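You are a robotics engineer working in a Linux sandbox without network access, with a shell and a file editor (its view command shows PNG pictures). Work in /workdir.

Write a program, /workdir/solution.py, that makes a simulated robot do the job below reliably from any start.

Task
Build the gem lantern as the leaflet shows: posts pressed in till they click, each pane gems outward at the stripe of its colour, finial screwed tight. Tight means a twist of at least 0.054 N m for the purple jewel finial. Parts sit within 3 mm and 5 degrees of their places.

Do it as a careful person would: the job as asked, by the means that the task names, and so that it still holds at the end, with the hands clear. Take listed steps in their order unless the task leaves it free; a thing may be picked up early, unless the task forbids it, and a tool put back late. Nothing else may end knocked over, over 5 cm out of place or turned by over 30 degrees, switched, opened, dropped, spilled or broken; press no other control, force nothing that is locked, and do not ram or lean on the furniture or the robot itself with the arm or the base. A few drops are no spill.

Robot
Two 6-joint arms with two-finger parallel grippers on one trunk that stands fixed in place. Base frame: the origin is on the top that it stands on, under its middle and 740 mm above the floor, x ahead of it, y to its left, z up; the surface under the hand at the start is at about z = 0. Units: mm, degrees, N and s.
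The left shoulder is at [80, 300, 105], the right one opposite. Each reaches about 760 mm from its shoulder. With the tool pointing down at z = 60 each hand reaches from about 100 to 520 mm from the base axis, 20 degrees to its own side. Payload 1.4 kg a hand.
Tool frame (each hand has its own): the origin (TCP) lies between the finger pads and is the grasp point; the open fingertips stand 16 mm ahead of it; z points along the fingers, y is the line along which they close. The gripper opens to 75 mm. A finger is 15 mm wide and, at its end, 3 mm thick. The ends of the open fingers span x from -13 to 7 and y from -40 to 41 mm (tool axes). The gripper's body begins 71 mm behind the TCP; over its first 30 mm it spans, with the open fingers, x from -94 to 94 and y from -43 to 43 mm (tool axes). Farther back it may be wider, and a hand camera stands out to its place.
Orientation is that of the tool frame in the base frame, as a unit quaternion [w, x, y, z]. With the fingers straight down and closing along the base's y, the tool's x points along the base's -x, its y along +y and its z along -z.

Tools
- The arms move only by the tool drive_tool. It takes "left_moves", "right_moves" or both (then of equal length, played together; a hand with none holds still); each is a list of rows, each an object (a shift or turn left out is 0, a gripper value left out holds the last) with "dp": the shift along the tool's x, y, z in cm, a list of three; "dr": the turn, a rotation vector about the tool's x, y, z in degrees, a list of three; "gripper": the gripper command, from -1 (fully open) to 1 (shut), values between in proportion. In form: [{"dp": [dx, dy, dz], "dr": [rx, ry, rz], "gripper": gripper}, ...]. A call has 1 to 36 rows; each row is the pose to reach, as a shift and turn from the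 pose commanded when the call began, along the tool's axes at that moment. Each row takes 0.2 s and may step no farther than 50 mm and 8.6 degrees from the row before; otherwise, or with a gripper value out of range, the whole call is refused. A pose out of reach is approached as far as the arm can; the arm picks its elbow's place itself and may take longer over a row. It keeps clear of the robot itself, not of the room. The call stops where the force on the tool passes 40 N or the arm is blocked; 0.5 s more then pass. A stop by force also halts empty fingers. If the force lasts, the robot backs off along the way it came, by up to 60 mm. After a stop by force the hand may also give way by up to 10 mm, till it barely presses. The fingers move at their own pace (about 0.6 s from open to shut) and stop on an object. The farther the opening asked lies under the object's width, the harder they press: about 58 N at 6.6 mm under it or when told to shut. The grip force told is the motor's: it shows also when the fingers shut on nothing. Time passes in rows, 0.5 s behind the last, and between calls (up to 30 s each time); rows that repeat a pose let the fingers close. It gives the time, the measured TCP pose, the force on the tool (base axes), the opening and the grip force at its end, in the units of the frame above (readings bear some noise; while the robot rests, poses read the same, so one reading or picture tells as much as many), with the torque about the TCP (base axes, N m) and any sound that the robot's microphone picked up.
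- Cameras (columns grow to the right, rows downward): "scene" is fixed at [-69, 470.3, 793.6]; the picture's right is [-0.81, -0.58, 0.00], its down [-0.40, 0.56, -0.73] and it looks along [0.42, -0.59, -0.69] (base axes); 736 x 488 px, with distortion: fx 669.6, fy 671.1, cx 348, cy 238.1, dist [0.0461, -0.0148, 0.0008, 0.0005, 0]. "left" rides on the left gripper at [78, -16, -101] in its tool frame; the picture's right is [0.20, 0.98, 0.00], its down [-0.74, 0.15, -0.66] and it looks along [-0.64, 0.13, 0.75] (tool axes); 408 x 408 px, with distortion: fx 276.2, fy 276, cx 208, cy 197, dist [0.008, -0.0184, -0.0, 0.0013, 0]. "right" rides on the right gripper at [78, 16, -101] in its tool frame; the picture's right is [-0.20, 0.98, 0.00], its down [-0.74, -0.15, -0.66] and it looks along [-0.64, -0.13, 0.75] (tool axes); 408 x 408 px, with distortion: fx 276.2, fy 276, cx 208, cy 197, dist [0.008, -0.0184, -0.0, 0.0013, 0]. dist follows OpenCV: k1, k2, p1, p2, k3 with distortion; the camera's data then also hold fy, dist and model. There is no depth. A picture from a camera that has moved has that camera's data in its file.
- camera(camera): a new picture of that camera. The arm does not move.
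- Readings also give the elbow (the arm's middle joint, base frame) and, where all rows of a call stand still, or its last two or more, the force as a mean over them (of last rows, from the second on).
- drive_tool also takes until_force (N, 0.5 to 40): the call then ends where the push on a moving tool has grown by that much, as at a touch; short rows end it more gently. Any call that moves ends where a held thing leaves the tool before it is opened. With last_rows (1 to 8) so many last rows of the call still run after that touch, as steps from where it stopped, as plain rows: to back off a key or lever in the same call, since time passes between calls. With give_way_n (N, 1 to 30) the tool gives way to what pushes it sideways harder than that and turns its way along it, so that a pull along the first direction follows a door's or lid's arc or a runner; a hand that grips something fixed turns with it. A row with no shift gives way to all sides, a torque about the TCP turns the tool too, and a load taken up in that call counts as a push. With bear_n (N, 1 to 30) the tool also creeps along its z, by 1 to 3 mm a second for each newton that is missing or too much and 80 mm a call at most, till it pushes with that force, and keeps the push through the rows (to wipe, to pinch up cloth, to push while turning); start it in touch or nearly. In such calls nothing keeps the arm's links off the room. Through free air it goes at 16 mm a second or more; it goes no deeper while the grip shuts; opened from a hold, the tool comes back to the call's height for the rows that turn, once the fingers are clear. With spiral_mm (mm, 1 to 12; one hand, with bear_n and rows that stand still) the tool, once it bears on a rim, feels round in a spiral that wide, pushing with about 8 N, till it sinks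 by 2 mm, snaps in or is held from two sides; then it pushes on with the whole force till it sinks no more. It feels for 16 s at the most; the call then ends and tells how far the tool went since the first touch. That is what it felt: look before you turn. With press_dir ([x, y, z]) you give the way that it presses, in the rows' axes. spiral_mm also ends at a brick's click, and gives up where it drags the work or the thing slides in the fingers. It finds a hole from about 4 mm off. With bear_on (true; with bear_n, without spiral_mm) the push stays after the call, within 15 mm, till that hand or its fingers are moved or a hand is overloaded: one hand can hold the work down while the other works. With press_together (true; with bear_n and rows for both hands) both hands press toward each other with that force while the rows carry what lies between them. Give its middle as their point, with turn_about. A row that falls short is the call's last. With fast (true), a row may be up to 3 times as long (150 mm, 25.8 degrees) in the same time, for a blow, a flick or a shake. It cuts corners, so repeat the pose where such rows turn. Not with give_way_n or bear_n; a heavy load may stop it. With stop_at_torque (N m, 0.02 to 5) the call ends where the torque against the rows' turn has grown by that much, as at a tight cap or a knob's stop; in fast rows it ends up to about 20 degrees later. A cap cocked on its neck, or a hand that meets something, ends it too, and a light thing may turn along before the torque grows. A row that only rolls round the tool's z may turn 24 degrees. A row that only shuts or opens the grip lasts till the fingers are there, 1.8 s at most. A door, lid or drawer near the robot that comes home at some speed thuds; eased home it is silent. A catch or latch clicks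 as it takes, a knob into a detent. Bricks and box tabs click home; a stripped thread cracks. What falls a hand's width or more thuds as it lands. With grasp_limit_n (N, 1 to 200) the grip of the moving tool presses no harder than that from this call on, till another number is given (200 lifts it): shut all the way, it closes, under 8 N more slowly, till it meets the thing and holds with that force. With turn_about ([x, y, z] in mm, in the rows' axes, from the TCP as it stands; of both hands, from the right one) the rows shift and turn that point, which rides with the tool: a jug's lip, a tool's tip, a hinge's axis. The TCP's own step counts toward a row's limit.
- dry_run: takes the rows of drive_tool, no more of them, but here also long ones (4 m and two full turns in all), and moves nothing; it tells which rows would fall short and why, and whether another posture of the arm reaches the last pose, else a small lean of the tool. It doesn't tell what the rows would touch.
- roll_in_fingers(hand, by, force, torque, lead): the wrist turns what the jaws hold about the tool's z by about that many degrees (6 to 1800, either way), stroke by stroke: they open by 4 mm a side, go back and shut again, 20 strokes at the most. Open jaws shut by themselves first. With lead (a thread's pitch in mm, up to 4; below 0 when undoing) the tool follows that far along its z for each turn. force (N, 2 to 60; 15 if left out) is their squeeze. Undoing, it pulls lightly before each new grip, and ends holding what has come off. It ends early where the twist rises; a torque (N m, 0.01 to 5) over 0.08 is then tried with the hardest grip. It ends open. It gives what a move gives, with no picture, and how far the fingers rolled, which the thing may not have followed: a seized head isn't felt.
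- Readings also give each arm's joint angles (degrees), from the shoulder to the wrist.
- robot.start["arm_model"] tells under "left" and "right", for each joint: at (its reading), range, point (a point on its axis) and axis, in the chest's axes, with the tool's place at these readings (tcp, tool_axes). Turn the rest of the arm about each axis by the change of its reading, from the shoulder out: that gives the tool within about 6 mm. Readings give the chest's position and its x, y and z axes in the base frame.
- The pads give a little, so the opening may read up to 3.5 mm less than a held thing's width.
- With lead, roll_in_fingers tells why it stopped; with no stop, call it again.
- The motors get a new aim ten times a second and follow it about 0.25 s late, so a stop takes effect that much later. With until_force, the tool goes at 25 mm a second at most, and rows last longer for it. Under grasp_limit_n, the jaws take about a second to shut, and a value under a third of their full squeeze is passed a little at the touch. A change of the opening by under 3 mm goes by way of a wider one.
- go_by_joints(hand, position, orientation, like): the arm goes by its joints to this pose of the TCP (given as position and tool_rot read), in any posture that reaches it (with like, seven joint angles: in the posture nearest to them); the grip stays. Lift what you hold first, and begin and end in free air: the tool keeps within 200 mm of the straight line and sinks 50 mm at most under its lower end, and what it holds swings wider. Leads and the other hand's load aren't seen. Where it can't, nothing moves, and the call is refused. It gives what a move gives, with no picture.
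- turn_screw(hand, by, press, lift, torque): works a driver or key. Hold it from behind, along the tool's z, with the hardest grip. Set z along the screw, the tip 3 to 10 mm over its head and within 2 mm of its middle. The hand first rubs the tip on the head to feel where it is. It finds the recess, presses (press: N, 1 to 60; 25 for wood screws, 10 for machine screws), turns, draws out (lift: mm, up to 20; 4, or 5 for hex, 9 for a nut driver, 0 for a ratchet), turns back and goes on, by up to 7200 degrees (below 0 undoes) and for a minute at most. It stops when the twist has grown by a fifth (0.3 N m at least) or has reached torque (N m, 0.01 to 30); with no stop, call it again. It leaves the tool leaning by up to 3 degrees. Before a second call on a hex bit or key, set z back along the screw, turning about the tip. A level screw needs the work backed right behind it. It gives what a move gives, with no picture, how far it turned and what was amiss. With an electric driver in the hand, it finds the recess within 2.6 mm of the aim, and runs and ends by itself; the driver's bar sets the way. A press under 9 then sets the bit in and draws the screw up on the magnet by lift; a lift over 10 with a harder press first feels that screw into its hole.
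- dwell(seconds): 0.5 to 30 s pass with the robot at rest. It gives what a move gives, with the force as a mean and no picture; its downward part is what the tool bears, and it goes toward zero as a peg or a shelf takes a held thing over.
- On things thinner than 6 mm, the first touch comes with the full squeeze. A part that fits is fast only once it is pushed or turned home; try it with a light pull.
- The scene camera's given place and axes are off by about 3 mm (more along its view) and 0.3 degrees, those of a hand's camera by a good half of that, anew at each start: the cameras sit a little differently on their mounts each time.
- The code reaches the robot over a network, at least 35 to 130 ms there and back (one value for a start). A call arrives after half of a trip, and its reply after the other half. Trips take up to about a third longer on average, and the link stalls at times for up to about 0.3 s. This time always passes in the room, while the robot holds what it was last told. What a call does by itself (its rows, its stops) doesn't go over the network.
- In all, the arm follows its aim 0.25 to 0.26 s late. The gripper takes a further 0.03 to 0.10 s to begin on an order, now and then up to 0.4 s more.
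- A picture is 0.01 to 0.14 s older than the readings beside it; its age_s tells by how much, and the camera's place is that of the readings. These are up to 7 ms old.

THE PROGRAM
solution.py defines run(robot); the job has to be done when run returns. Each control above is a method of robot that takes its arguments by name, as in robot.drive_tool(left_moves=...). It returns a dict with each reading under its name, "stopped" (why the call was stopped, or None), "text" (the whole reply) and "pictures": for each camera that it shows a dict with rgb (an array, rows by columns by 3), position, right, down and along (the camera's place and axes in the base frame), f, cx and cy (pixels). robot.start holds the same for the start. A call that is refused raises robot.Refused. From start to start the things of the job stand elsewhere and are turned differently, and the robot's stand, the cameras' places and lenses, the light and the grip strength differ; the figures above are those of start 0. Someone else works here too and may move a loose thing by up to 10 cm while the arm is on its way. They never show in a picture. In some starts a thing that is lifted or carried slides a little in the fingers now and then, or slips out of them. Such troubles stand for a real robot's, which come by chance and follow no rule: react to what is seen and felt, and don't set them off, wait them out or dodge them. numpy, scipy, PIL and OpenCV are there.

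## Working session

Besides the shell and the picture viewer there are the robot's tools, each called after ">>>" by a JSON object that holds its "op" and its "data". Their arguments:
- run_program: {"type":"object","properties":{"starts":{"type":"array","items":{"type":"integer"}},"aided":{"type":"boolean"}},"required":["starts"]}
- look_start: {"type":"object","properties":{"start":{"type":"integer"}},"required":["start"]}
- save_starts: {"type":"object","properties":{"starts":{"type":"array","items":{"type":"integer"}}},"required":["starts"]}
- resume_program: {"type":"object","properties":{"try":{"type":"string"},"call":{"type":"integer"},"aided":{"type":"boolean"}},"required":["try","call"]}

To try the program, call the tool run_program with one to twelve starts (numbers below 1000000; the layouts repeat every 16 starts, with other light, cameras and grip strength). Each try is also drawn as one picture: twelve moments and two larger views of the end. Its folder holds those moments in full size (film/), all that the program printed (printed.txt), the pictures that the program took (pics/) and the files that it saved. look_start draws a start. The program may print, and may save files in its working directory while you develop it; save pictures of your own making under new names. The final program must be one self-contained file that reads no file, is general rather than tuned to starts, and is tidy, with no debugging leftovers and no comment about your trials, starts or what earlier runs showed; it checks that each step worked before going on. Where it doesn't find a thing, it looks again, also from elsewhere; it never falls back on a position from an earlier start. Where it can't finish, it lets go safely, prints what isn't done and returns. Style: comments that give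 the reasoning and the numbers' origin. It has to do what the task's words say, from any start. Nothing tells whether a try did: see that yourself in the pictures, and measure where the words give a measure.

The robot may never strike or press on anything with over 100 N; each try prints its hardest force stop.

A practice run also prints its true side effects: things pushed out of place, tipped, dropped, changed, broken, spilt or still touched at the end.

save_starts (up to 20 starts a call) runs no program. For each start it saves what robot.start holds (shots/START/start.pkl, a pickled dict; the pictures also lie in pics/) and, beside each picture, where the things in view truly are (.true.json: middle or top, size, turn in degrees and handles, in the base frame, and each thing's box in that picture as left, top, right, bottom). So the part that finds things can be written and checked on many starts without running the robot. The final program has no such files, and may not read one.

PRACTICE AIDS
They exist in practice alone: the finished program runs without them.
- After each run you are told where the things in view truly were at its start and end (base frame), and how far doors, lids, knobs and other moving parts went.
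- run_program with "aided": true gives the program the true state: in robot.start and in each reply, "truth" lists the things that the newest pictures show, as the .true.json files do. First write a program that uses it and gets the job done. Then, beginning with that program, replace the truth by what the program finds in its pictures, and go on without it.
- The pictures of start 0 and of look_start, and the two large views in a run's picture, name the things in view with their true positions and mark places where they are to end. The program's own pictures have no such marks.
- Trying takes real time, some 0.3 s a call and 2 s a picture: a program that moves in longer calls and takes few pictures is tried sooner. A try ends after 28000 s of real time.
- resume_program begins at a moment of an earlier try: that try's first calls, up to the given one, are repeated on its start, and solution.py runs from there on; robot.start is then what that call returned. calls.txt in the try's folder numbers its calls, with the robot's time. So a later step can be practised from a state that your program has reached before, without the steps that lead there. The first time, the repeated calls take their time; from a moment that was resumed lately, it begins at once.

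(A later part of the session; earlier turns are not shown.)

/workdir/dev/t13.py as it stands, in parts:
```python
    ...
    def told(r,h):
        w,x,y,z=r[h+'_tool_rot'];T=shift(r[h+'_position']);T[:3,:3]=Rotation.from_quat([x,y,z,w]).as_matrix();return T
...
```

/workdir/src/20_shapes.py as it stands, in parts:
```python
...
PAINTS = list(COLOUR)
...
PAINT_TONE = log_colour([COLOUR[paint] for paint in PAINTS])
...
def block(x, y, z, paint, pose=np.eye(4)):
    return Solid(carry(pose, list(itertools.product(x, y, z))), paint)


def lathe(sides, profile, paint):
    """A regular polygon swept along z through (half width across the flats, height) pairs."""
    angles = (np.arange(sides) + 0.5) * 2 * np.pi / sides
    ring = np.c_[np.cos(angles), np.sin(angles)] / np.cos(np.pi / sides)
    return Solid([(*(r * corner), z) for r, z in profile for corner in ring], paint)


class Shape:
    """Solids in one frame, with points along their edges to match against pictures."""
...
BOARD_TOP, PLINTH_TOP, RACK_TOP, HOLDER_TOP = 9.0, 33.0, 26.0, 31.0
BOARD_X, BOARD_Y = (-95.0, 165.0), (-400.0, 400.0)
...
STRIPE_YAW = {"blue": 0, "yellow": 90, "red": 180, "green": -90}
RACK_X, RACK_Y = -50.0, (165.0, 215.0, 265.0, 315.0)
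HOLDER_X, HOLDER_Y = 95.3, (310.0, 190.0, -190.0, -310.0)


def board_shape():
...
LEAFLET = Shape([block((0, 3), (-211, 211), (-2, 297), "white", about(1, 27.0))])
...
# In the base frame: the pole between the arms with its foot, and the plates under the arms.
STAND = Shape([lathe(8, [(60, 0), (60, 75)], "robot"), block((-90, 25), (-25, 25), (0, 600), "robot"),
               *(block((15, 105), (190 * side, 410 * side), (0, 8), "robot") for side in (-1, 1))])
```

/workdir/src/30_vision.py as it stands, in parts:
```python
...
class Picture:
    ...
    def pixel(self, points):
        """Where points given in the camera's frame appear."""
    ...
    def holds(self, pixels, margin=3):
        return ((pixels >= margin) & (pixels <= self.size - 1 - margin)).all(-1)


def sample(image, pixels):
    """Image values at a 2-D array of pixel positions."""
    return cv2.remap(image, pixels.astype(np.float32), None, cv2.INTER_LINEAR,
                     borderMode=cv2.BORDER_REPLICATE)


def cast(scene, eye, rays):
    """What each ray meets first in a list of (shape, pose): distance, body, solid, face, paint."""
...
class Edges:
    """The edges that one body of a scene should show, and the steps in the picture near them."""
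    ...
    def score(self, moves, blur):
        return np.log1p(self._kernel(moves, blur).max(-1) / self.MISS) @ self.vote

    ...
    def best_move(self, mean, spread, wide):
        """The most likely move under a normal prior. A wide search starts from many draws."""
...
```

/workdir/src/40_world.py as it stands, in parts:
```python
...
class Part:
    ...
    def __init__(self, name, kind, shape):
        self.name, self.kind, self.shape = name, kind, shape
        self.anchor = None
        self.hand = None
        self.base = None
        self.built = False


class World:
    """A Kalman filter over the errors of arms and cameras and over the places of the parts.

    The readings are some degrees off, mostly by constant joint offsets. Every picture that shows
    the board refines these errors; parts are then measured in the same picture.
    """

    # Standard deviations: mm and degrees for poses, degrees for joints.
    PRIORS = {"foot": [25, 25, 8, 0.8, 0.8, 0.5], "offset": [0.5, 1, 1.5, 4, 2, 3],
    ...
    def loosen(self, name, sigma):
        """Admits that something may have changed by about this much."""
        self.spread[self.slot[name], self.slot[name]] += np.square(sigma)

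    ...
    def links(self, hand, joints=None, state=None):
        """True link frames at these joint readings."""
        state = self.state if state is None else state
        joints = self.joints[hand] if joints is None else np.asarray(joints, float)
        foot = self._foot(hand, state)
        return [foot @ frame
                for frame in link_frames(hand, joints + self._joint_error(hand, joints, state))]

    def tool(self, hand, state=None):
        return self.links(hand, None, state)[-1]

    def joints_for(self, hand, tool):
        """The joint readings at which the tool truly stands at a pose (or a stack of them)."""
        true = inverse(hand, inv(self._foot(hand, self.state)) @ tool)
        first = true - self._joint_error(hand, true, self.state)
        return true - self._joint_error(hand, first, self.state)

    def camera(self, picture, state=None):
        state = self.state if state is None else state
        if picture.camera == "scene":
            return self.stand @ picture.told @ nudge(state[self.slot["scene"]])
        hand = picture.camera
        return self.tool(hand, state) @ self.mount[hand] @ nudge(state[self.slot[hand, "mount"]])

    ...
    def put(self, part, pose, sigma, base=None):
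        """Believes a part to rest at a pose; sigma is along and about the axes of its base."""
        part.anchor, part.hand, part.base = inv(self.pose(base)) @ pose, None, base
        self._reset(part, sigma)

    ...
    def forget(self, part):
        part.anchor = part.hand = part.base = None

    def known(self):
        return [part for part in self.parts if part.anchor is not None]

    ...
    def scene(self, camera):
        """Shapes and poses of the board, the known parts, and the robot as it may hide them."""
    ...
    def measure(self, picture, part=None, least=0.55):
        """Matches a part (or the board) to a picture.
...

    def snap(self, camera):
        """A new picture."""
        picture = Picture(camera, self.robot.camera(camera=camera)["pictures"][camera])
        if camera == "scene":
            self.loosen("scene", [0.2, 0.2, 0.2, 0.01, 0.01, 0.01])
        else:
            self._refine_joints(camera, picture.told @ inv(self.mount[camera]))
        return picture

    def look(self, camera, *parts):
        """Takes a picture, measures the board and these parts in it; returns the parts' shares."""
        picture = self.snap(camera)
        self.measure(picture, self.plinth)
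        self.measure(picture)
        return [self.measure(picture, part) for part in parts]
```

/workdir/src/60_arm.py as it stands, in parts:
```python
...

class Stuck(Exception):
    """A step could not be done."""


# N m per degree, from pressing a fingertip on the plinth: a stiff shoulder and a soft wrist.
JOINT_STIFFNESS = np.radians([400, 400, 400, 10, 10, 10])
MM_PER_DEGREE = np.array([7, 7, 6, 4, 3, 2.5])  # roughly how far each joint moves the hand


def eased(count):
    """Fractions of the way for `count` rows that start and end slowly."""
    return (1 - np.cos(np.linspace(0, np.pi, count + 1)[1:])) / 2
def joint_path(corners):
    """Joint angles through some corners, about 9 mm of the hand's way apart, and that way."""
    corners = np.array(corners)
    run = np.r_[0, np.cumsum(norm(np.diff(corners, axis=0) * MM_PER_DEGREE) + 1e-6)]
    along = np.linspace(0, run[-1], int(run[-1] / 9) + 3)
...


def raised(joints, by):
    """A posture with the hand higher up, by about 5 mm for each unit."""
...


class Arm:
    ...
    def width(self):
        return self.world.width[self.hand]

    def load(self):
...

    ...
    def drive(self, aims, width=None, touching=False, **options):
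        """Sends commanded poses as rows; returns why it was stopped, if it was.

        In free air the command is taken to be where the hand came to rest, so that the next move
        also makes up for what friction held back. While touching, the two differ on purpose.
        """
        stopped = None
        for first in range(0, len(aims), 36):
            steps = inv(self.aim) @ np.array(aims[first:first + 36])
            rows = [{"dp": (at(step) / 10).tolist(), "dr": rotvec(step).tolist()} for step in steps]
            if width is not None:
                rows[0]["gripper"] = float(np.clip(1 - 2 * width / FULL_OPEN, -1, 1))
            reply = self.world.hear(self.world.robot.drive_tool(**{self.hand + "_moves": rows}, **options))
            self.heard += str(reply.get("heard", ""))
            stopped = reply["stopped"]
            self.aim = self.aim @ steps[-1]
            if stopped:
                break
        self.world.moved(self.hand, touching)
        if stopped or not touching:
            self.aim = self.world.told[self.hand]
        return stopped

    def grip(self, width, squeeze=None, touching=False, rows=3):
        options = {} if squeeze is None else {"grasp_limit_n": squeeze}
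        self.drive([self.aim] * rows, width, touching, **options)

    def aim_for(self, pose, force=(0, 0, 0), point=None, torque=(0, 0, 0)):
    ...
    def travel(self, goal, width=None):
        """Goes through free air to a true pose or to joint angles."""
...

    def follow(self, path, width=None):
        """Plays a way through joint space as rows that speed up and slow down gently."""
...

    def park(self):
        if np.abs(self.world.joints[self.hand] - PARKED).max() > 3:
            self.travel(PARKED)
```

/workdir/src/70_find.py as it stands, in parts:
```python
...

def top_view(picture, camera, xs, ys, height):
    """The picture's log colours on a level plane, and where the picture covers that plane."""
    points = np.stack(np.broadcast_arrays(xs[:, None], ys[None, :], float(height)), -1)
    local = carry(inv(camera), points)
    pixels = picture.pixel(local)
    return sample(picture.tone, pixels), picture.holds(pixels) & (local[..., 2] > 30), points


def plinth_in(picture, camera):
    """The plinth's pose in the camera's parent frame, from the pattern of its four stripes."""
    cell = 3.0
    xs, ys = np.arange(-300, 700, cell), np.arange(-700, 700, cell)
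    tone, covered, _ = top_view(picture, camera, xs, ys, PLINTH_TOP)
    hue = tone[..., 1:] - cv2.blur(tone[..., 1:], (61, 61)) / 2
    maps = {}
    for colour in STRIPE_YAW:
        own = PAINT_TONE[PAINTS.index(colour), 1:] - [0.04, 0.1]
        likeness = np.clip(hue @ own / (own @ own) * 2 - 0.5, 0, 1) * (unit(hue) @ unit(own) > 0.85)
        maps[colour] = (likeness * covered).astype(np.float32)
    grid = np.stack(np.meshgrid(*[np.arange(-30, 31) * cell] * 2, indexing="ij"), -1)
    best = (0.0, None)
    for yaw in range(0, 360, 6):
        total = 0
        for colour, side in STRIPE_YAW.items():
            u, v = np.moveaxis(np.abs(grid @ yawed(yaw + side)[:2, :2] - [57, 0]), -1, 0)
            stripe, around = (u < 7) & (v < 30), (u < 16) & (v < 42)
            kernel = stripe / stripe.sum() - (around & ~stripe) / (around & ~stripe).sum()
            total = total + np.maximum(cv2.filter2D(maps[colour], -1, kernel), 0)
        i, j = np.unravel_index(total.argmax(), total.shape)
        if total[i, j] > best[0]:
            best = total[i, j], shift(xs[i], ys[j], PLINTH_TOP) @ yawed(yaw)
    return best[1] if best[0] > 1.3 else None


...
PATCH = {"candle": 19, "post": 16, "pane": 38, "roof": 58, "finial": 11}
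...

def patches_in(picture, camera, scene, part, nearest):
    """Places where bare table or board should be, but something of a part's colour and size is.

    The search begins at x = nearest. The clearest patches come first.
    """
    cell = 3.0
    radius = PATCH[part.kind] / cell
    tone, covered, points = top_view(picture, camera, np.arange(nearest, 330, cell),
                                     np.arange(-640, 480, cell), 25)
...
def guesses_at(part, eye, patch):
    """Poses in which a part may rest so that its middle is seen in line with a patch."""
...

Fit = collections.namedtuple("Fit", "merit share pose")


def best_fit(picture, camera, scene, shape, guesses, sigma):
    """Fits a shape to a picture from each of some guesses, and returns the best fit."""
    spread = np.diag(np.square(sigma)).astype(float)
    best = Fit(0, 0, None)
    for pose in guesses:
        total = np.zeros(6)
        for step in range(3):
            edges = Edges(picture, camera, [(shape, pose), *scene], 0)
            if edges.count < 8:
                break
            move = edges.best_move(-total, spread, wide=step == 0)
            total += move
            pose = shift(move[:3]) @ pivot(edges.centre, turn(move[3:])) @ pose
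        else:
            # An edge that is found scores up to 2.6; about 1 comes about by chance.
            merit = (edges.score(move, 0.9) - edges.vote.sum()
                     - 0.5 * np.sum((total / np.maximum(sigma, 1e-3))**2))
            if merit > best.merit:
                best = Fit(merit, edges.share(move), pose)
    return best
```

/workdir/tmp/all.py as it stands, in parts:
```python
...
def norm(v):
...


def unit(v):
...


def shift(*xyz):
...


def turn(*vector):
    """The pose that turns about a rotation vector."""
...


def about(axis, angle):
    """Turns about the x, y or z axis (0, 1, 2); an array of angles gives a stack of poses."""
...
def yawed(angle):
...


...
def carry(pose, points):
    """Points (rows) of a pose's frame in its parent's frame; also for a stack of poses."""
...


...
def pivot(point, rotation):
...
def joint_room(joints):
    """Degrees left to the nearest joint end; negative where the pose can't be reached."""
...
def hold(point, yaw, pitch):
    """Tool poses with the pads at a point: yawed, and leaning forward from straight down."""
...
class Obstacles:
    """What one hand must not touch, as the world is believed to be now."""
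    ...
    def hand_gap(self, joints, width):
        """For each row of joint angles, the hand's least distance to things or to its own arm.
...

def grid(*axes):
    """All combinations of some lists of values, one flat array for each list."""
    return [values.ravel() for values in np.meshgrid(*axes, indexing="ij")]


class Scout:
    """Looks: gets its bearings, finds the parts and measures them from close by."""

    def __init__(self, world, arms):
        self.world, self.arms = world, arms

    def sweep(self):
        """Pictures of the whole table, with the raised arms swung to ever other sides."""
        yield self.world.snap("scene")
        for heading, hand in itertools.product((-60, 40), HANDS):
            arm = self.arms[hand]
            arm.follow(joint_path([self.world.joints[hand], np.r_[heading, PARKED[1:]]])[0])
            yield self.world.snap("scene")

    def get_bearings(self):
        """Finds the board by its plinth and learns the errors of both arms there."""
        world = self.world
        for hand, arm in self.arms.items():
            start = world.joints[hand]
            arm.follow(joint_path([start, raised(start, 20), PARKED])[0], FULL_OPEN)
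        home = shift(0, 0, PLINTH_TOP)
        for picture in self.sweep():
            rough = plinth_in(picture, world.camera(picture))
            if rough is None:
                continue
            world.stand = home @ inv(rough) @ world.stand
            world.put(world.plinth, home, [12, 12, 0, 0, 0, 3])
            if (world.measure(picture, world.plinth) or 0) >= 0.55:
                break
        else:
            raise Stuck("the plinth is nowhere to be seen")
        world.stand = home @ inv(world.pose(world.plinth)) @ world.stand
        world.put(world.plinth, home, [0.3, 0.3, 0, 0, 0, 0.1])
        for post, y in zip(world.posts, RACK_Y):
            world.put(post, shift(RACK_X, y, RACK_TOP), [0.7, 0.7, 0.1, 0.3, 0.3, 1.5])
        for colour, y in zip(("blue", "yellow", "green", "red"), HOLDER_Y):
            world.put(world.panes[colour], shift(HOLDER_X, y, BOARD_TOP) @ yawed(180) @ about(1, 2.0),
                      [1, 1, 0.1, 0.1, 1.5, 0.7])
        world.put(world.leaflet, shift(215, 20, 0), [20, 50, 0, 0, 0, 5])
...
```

View /workdir/tmp/a.png

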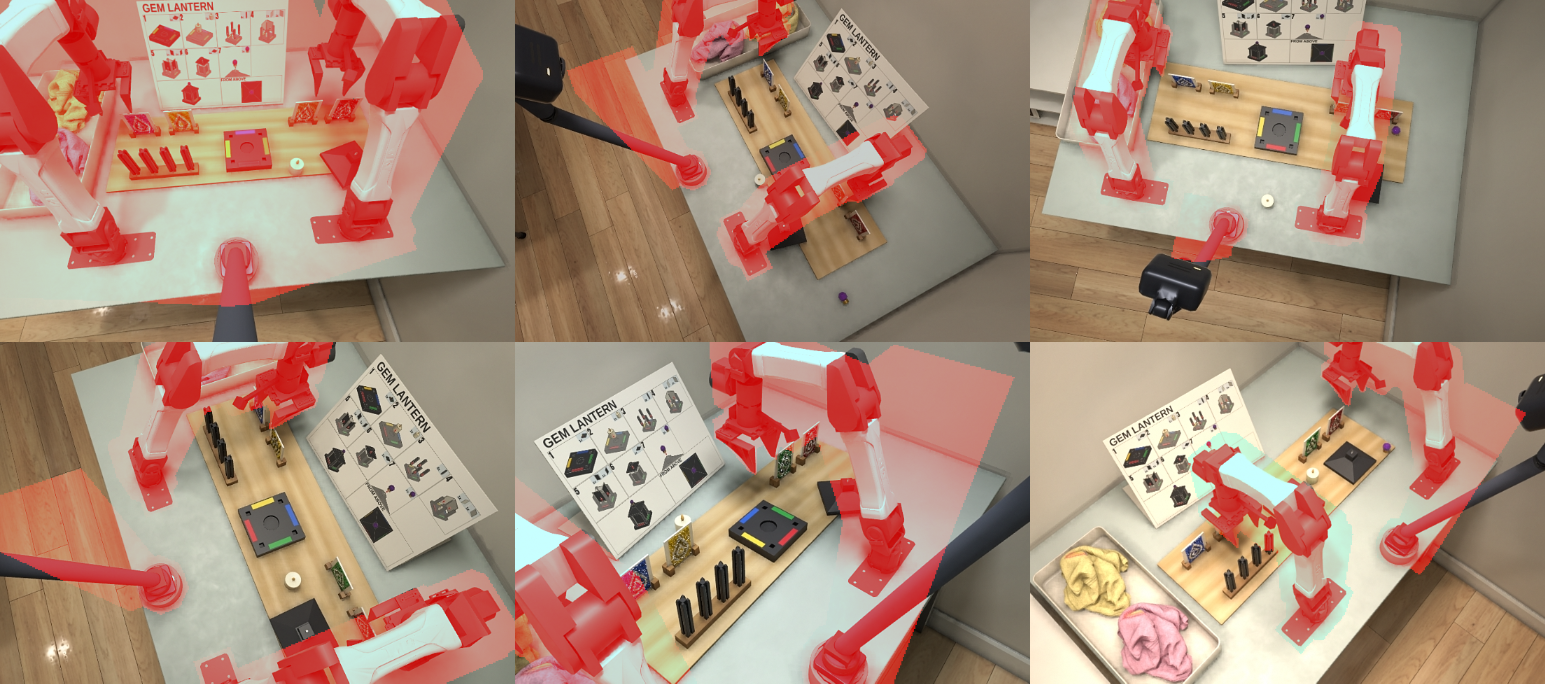

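```bash
cd /workdir; python - <<'E'
def sub(p,a,b,cnt=1):
    s=open(p).read();assert a in s,(p,a);open(p,'w').write(s.replace(a,b,cnt))
sub('src/20_shapes.py','''STAND = Shape([lathe(8, [(60, 0), (60, 75)], "robot"), block((-90, 25), (-25, 25), (0, 600), "robot"),
''','''STAND = Shape([lathe(8, [(60, 0), (60, 75)], "robot"),
               block((-25, 30), (-22, 22), (0, 500), "robot", about(1, -16.0)),
''')
E
cd dev; python t15.py
```

```text
0 leaflet 0.88 [249.  89.   0.] 1
    candle 0 *23/1.00(d1 t0) 0/0.00 0/0.00 0/0.00 0/0.54 0/0.00 1.3s
    roof 0 *25/0.87(d1 t0) 0.4s
    finial []  0.1s
1 leaflet 0.90 [249. -56.   0.] -2
    candle 0 *19/1.00(d0 t0) 0/0.00 3/0.64 0/0.00 0/0.00 0/0.00 1.3s
    roof 4 *59/0.91(d3 t4) 0.5s
    finial 0 *19/0.77(d5 t70) 0.4s
2 leaflet 1.00 [228.  38.   0.] 6
    candle 0 *21/1.00(d0 t0) 0/0.00 3/0.56 0/0.00 0/0.00 1/0.52 1.0s
    roof 0 *83/0.96(d0 t0) 0.3s
    finial 0 *13/0.67(d3 t70) 0.4s
3 leaflet 0.91 [225.  79.   0.] 4
    candle 21 1/0.61 0/0.00 *9/0.95(d5 t2) 0/0.00 0/0.00 0/0.00 1.3s
    roof 6 23/0.95 2/0.45 0.7s
    finial 90 *23/0.86(d0 t71) 0.4s
4 leaflet 0.95 [244. 112.   0.] -7
    candle 0 *18/0.94(d1 t0) 4/0.53 0/0.00 5/0.59 1/0.48 0/0.00 1.4s
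    roof 0 *74/0.94(d0 t0) 0/0.00 0.8s
    finial 0 *24/0.79(d7 t72) 0.6s
5 leaflet 0.78 [225.  -4.   0.] 4
    candle 0 *26/1.00(d0 t1) 6/0.65 2/0.59 0/0.00 2/0.62 2/0.49 1.4s
    roof 0 *54/0.93(d0 t0) 0/0.00 0.8s
    finial 0  0.1s
6 leaflet 0.92 [245. -39.   0.] -7
    candle 0 0/0.00 2/0.55 0/0.00 *17/0.94(d0 t2) 0/0.00 0/0.48 1.6s
    roof 0 *82/0.97(d0 t0) 0.6s
    finial 0  0.1s
7 leaflet 0.91 [269.  62.   0.] 1
    candle 0 *19/1.00(d1 t1) 0/0.00 4/0.60 0/0.00 0/0.00 0/0.00 1.0s
    roof 5 *32/0.94(d2 t5) 0.3s
    finial 0 *19/0.81(d9 t90) 0.3s
8 leaflet 0.85 [226.  89.   0.] -2
    candle 0 *18/1.00(d0 t1) 0/0.00 6/0.70 0/0.00 0/0.00 0/0.00 1.1s
    roof 6 *20/0.89(d7 t2) 0.3s
    finial 0 *23/0.85(d7 t89) 0.4s
9 leaflet 0.86 [257.  59.   0.] 6
    candle 0 0/0.00 0/0.00 0/0.46 0/0.00 0/0.00 0/0.00 1.4s
    roof 0 *26/0.88(d1 t1) 0.4s
    finial []  0.1s
10 leaflet 0.88 [ 215. -103.    0.] -2
    candle 0 2/0.61 0/0.00 0/0.00 0/0.00 0/0.00 0/0.00 1.1s
    roof 6 *17/0.88(d8 t1) 0.3s
    finial 90 *18/0.79(d1 t75) 0.3s
11 leaflet 0.95 [262.  34.   0.] 1
    candle 90 *12/0.76(d19 t91) 0/0.00 0/0.00 0/0.00 0/0.00 0/0.00 1.1s
    roof 5 *74/0.93(d0 t5) 0.5s
    finial 0 *21/0.80(d7 t36) 0.6s
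12 leaflet 0.84 [240. -64.   0.] 3
    candle 0 *24/1.00(d1 t2) 5/0.61 0/0.00 0/0.00 0/0.00 0/0.00 1.6s
    roof 0 *78/0.77(d0 t0) 0.7s
    finial 0  0.1s
13 leaflet 0.88 [199.  63.  -0.] 0
    candle 0 *24/0.95(d1 t0) 0/0.00 0/0.00 0/0.00 0/0.00 0/0.00 1.4s
    roof 0 0/0.00 *21/1.00(d1 t0) 0/0.00 1.0s
    finial []  0.1s
14 leaflet 1.00 [228.   5.   0.] 10
    candle 0 *17/0.97(d1 t4) 0/0.00 0/0.00 0/0.00 0/0.00 0/0.00 1.5s
    roof 7 *17/0.91(d7 t1) 0/0.00 3/0.66 0.8s
    finial 0 *22/0.81(d6 t89) 0.4s
15 leaflet 0.85 [263. -67.   0.] -3
    candle 0 4/0.51 0/0.00 0/0.00 1/0.65 0/0.00 0/0.00 1.1s
    roof 5 *73/0.92(d2 t5) 0.5s
    finial 0 *26/0.80(d2 t32) 0.7s
```

```bash
cd /workdir; cp -r src tmp/src_v1; python - <<'E'
def sub(p,a,b,cnt=1):
    s=open(p).read();assert a in s,(p,a);open(p,'w').write(s.replace(a,b,cnt))
# ---- world
sub('src/40_world.py','''    def snap(self, camera):''','''    def track(self, picture, part):
        """Like measure, but the part may also have been nudged, or have slid in the fingers."""
        before = self.state.copy(), self.spread.copy()
        share = self.measure(picture, part)
        if share is None or share > 0.92:
            return share
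        unmoved = self.state, self.spread
        self.state, self.spread = before
        self.loosen(part, [4, 0.2, 6, 0.4, 5, 0.5] if part.hand else [6, 6, 1.5, 2, 2, 8])
        moved = self.measure(picture, part) or 0
        if moved >= max(share + 0.1, 0.65):
            return moved
        self.state, self.spread = unmoved
        return share

    def snap(self, camera):''')
sub('src/40_world.py','''    def look(self, camera, *parts):
        """Takes a picture, measures the board and these parts in it; returns the parts' shares."""
        picture = self.snap(camera)
        self.measure(picture, self.plinth)
        self.measure(picture)
        return [self.measure(picture, part) for part in parts]
''','''    def look(self, camera):
        """A new picture, with the camera's place corrected by the plinth and the board in it."""
        picture = self.snap(camera)
        self.measure(picture, self.plinth)
        self.measure(picture)
        if self.roof.built:
            self.measure(picture, self.roof)
        return picture

    def view(self, picture):
        """A picture with its camera's pose and what it should show, to be used later on."""
        return View(picture, self.camera(picture), self.scene(picture.camera))
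''')
sub('src/40_world.py','''class World:''','''View = collections.namedtuple("View", "picture camera scene")


class World:''')
sub('src/40_world.py','''        self.built = False
''','''        self.built = False
        self.hints = []  # (pose, base) pairs: where to look first once it is lost
''')
# ---- arm
sub('src/60_arm.py','''class Stuck(Exception):
    """A step could not be done."""
''','''class Stuck(Exception):
    """A step could not be done."""


class Lost(Exception):
    """A part is not where it was believed to be."""

    def __init__(self, part):
        super().__init__(f"lost the {part.name}")
        self.part = part
''')
sub('src/60_arm.py','''        if stopped or not touching:
            self.aim = self.world.told[self.hand]
        return stopped
''','''        if stopped or not touching:
            self.aim = self.world.told[self.hand]
        if self.load() and self.width() < GRIPS[self.load().kind].width * 0.6:
            raise Lost(self.load())
        if stopped and not touching:
            raise Stuck(f"the {self.hand} hand was stopped on its way")
        return stopped
''')
sub('src/60_arm.py','''    def park(self):
        if np.abs(self.world.joints[self.hand] - PARKED).max() > 3:
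            self.travel(PARKED)
''','''    def park(self, heading=PARKED[0]):
        joints = np.r_[heading, PARKED[1:]]
        if np.abs(self.world.joints[self.hand] - joints).max() > 3:
            self.travel(joints)
''')
# ---- find
p='src/70_find.py';s=open(p).read();s=s[:s.index('Fit = collections')]
s=s.replace('def patches_in(picture, camera, scene, part, nearest):','def patches_in(view, part, nearest):').replace('''    cell = 3.0
    radius = PATCH''','''    picture, camera, scene = view
    cell = 3.0
    radius = PATCH''')
s+='''Fit = collections.namedtuple("Fit", "merit share pose")


def fit(view, shape, pose, sigma):
    """Fits a shape to one view, from a guess that is off by about sigma (mm and degrees)."""
    spread, total = np.diag(np.square(sigma)).astype(float), np.zeros(6)
    for step in range(3):
        edges = Edges(view.picture, view.camera, [(shape, pose), *view.scene], 0)
        if edges.count < 8:
            return Fit(0, 0, pose)
        move = edges.best_move(-total, spread, wide=step == 0)
        total += move
        pose = shift(move[:3]) @ pivot(edges.centre, turn(move[3:])) @ pose
    # An edge that is found scores up to 2.6; about 1 comes about by chance.
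    merit = edges.score(move, 0.9) - edges.vote.sum() - 0.5 * np.sum((total / np.maximum(sigma, 0.01))**2)
    return Fit(merit, edges.share(move), pose)


def ranked(fits):
    return sorted(fits, key=lambda one: -one.merit)


def fits_at(view, part, patch):
    """How well each attitude of a part explains a patch, the best first."""
    sigma = [3 + PATCH[part.kind] / 4] * 2 + [1, 3, 3, 8]
    return ranked(fit(view, part.shape, guess, sigma) for guess in guesses_at(part, at(view.camera), patch))


def face_hue(view, pose):
    """The colour of a pane's gems, as a direction, weighted by how much of them shows."""
    ys, zs = grid(np.linspace(-24, 24, 9), np.linspace(28, 90, 9))
    points = carry(pose, np.c_[np.full(len(ys), 3.0), ys, zs])
    pixels = view.picture.pixel(carry(inv(view.camera), points))
    shows = (cast(view.scene, at(view.camera), points - at(view.camera))[0] > 1) & view.picture.holds(pixels)
    hues = sample(view.picture.tone, pixels[None])[0, :, 1:] - PAINT_TONE[PAINTS.index("white"), 1:]
    return shows @ hues / len(shows)


'''
s=s.replace('''def top_view(''','''def grid(*axes):
    """All combinations of some lists of values, one flat array for each list."""
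    return [values.ravel() for values in np.meshgrid(*axes, indexing="ij")]


def top_view(''',1)
open(p,'w').write(s)
E
cat > src/75_scout.py <<'E'
class Scout:
    """Looks: gets its bearings, finds the parts and measures them from close by."""

    def __init__(self, world, arms):
        self.world, self.arms = world, arms

    def viewpoint(self, hand, points, distance, swing, ignore=None):
        """The cost and the joint angles of a hand's best view of some points.

        The tool points at the first from about this distance, `swing` degrees round from the
        arm's side.
        """
        world = self.world
        toward = points[0] - at(world.links(hand)[0])
        yaws, pitches, extra = grid(np.arange(-90, 91, 15), np.arange(-30, 61, 10), (0, 40, 90, 150))
        poses = hold(points[0], np.degrees(np.arctan2(toward[1], toward[0])) + yaws, pitches)
        at(poses)[:] -= (distance + extra)[:, None] * poses[:, :3, 2]
        joints = world.joints_for(hand, poses)
        cost = np.abs(yaws - swing) / 30 + np.abs(pitches) / 25 + extra / 30
        # Parts that are not found yet stand up to 75 mm high.
        usable = np.flatnonzero((joint_room(joints) > 4) & (at(poses)[:, 2] > 100))
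        if len(usable):
            gaps = Obstacles(world, hand, parked=True).hand_gap(joints[usable], FULL_OPEN)
            usable = usable[gaps > min(distance / 4, 39)]
        if not len(usable):
            return np.inf, None
        others = [(part.shape, world.pose(part)) for part in world.known() if part is not ignore]
        for point in points:
            cost[usable] += 3 * (cast(others, point, at(poses[usable] @ world.mount[hand]) - point)[0] < 1)
        best = usable[cost[usable].argmin()]
        return cost[best], joints[best]

    def look_at(self, points, distance, swing=0, ignore=None, hands=HANDS):
        """A picture by the hand that gets the best view, or None if neither gets one."""
        options = {hand: self.viewpoint(hand, points, distance, swing, ignore) for hand in hands}
        hand = min(hands, key=lambda hand: options[hand][0] + norm(points[0] - at(self.world.tool(hand))) / 400)
        if options[hand][1] is None:
            return None
        self.arms[OTHER[hand]].park()
        self.arms[hand].travel(options[hand][1], FULL_OPEN)
        return self.world.look(hand)

    def close_ups(self, part, pose):
        """Pictures from two or three sides of a place where a part may be."""
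        points = [carry(pose, part.shape.middle), carry(pose, [0, 0, 3])]
        for swing in (-45, 45, 0):
            picture = self.look_at(points, 90, swing, part)
            if picture:
                yield picture

    def sweep(self):
        """Pictures of the whole table, with the raised arms swung to ever other sides."""
        for heading in (PARKED[0], 35, -75):
            for arm in self.arms.values():
                arm.park(heading)
            yield self.world.snap("scene")

    def survey(self, near):
        """Pictures by the hands of one stretch of the table after another."""
        xs, ys = grid((-170, 0, 170), range(-520, 400, 170))
        for point in sorted(np.c_[xs, ys, np.full(len(xs), 25.0)], key=lambda point: norm(point - near)):
            picture = self.look_at([point], 200)
            if picture:
                yield picture

    def get_bearings(self):
        """Finds the board by its plinth and learns the errors of both arms there."""
        world = self.world
        for hand, arm in self.arms.items():
            start = world.joints[hand]
            arm.follow(joint_path([start, raised(start, 20), PARKED])[0], FULL_OPEN)
        home = shift(0, 0, PLINTH_TOP)
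        for picture in self.sweep():
            rough = plinth_in(picture, world.camera(picture))
            if rough is None:
                continue
            world.stand = home @ inv(rough) @ world.stand
            world.put(world.plinth, home, [12, 12, 0, 0, 0, 3])
            if (world.measure(picture, world.plinth) or 0) >= 0.55:
                break
        else:
            raise Stuck("the plinth is nowhere to be seen")
        world.stand = home @ inv(world.pose(world.plinth)) @ world.stand
        world.put(world.plinth, home, [0.3, 0.3, 0, 0, 0, 0.1])
        world.plinth.built = True
        # Posts and panes are expected in the board's rack and holders; each is looked at before it
        # is taken.
        for post, y in zip(world.posts, RACK_Y):
            world.put(post, shift(RACK_X, y, RACK_TOP), [0.7, 0.7, 0.1, 0.3, 0.3, 1.5])
        self.fill_holders(STRIPE_YAW)
        world.measure(picture, world.plinth)
        world.measure(picture)
        views = [world.view(picture)]
        self.find_leaflet()
        for hand in HANDS:
            panes = np.array([HOLDER_X, SIDE[hand] * 250, 60])
            for point, distance, swing in ((at(home), 220, 0), (at(home), 150, 50), (at(home), 130, -50),
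                                           (panes, 170, 0)):
                picture = self.look_at([point], distance, swing, world.plinth, [hand])
                views += [world.view(picture)] if picture else []
        hues = unit([sum(face_hue(view, pose) for view in views) for pose in HOLDERS])
        self.fill_holders(max(itertools.permutations(STRIPE_YAW), key=lambda colours: np.sum(
            hues * unit([PAINT_TONE[PAINTS.index(colour + " gems"), 1:] for colour in colours]))))

    def fill_holders(self, colours):
        for colour, pose in zip(colours, HOLDERS):
            self.world.put(self.world.panes[colour], pose, [1, 1, 0.1, 0.1, 1.5, 0.7])

    def find_leaflet(self):
        """The leaflet stands somewhere behind the board, within reach of the wrists."""
        best = Fit(0, 0, shift(BOARD_X[1] + 20, 0, 0))
        for picture in self.sweep():
            view = self.world.view(picture)
            best = ranked([best, *(fit(view, LEAFLET, shift(x, y, 0), [15, 20, 0, 0, 0, 5])
                                   for x, y in zip(*grid((200, 255), range(-150, 151, 50))))])[0]
            if best.share > 0.65:
                break
        self.world.put(self.world.leaflet, best.pose, np.zeros(6))

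    def find(self, part):
        """Searches for a part: at its hints, in the scene's pictures, and then with the hands."""
        world = self.world
        for pose, base in part.hints:
            if self.confirm(part, pose, base):
                return
        tried = []
        for picture in itertools.chain(self.sweep(), self.survey(at(part.hints[0][0]) if part.hints else 0)):
            view = world.view(picture)
            for sighting in ranked(fits_at(view, part, patch)[0]
                                   for patch in patches_in(view, part, world.stand[0, 3])):
                place = carry(sighting.pose, part.shape.bulk)
                if sighting.merit > 7 and sighting.share > 0.62 and all(norm(place - old) > 25 for old in tried):
                    tried.append(place)
                    if self.examine(part, sighting.pose):
                        return
        raise Stuck(f"the {part.name} is nowhere to be seen")

    def confirm(self, part, pose, base):
        """Tells whether a part is at about a pose after all, and believes so if it is."""
        world = self.world
        world.put(part, pose, [2, 2, 2, 2, 2, 5], base)
        shares = []
        for picture in self.close_ups(part, pose):
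            shares += filter(None, [world.track(picture, part)])
            if len(shares) == 2 or min(shares, default=1) < 0.45:
                break
        if shares and np.mean(shares) > 0.66:
            return True
        world.forget(part)
        return False

    def examine(self, part, rough):
        """Works out from close by whether a part is there and how it lies; believes so if it is."""
        world = self.world
        fits, seen = [], 0
        for picture in self.close_ups(part, rough):
            view = world.view(picture)
            if seen:
                again = [fit(view, part.shape, old.pose, [2, 2, 1, 3, 3, 5]) for old in fits[:12]]
                fits = ranked(new._replace(merit=new.merit + old.merit) for old, new in zip(fits, again))
            else:
                place = carry(rough, part.shape.bulk)
                patches = [patch for patch in patches_in(view, part, world.stand[0, 3])
                           if 8 < norm((patch - place)[:2]) < 40]
                fits = ranked(one for patch in [place, *patches[:1]] for one in fits_at(view, part, patch))
            seen = seen + 1 if fits[0].share > 0.62 else 0
            if seen == 2:
                world.put(part, fits[0].pose, [2, 2, 1.5, 2, 2, 4])
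                world.measure(picture, part)
                return True
        return False


E
python - <<'E'
def sub(p,a,b,cnt=1):
    s=open(p).read();assert a in s,(p,a);open(p,'w').write(s.replace(a,b,cnt))
sub('src/20_shapes.py','''-190.0, -310.0)
''','''-190.0, -310.0)
HOLDERS = [shift(HOLDER_X, y, BOARD_TOP) @ yawed(180) @ about(1, 1.5) for y in HOLDER_Y]
''')
E
grep -E "^ +(post|candle|.* pane)" runs/012_start5/out.txt | awk '{print $1,$2,$3}' | tr '\n' ';'
```

```text
candle 0.82 [;candle 0.69 [;candle 0.60 [;candle 0.71 [;candle 0.91 [;post 1 0.95;post 1 0.93;post 1 0.92;post 1 0.94;post 2 0.92;post 2 0.91;post 2 0.90;post 2 0.95;post 3 0.93;post 3 0.89;post 3 0.92;post 3 0.90;post 3 0.93;post 4 0.88;post 4 0.89;post 4 0.92;post 4 0.90;yellow pane 0.78;yellow pane 0.81;yellow pane 0.94;yellow pane 0.94;yellow pane 0.93;yellow pane 0.87;blue pane 0.93;blue pane 0.97;blue pane 0.88;blue pane 0.83;blue pane 0.95;green pane 1.00;green pane 1.00;green pane 0.90;green pane 0.98;green pane 0.94;red pane 0.65;red pane 0.63;red pane 0.79;red pane 0.68;red pane 0.45;
```

```bash
cd /workdir; ls; ls src dev runs; wc -l src/*; cat solution.py
```

```text
dev
pics
runs
shots
solution.py
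src
start0
tmp
dev:
__pycache__
ex.py
harness.py
k.py
lib.py
mont.py
show.py
t1.py
t10.py
t11.py
t12.py
t13.py
t14.py
t15.py
t16.py
t2.py
t3.py
t4.py
t5.py
t6.py
t7.py
t8.py
t9.py
v.py

runs:
002_start0
003_start0
004_start13
004_start5
004_start7
005_start1
006_start11
007_start11
008_start5
009_start5
010_start5
011_start5
012_start5
013_start5
014_start5
015_start5
016_start5
017_start5

src:
00_head.py
10_geom.py
20_shapes.py
30_vision.py
40_world.py
50_room.py
60_arm.py
70_find.py
75_scout.py
80_plan.py
85_handle.py
   13 src/00_head.py
  136 src/10_geom.py
  166 src/20_shapes.py
  181 src/30_vision.py
  263 src/40_world.py
   92 src/50_room.py
  190 src/60_arm.py
  169 src/70_find.py
  173 src/75_scout.py
  113 src/80_plan.py
  171 src/85_handle.py
 1667 total
import sys; sys.path.insert(0,'/workdir/dev')
from harness import *
from sol import *
def body(rec,B):
    w=B.world;R=B.arms['right'];f=w.finial
    toward=-at(w.links('right')[0]);hd=np.degrees(np.arctan2(toward[1],toward[0]))
    def tr(a,tq):
        t=rec.truth['purple jewel finial'];r=rec.truth['black lantern roof'];p=rec.truth['black lantern plinth']
        print('   TRUE cmd %.0f hand %.1f'%(a,wrap(yaw_of(R.pose()@about(1,-150.))-hd)),t['yaw'],t['foot_top_z'],r['yaw'],p['yaw'],'tq',np.round(tq,3).tolist(),'F',R.force(),'g',w.reply['right_gripper_force'],R.heard)
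    def tool(a): return hold(carry(w.pose(w.roof),[0,0,KNOB_TOP+19]),hd+a,30)
    for sq,angles in ((5,np.arange(45,15,-3)),(10,np.arange(45,20,-3)),(20,np.arange(45,10,-4)),(200,np.arange(45,10,-5))):
        R.line(tool(45));R.grip(0,sq,touching=True,rows=4)
        for a in angles:
            R.drive([R.aim_for(tool(a))],touching=True);tq=[w.reply['right_ft_torque']]
            for i in range(2): R.drive([R.aim],touching=True);tq.append(w.reply['right_ft_torque'])
            tr(a,np.mean(tq,0))
        R.grip(42);tr(0,0)
        R.drive([R.aim_for(tool(x)) for x in np.linspace(a,45,7)])
def run(robot): resumed(robot,'016*/ck_s18.pkl',body)
```

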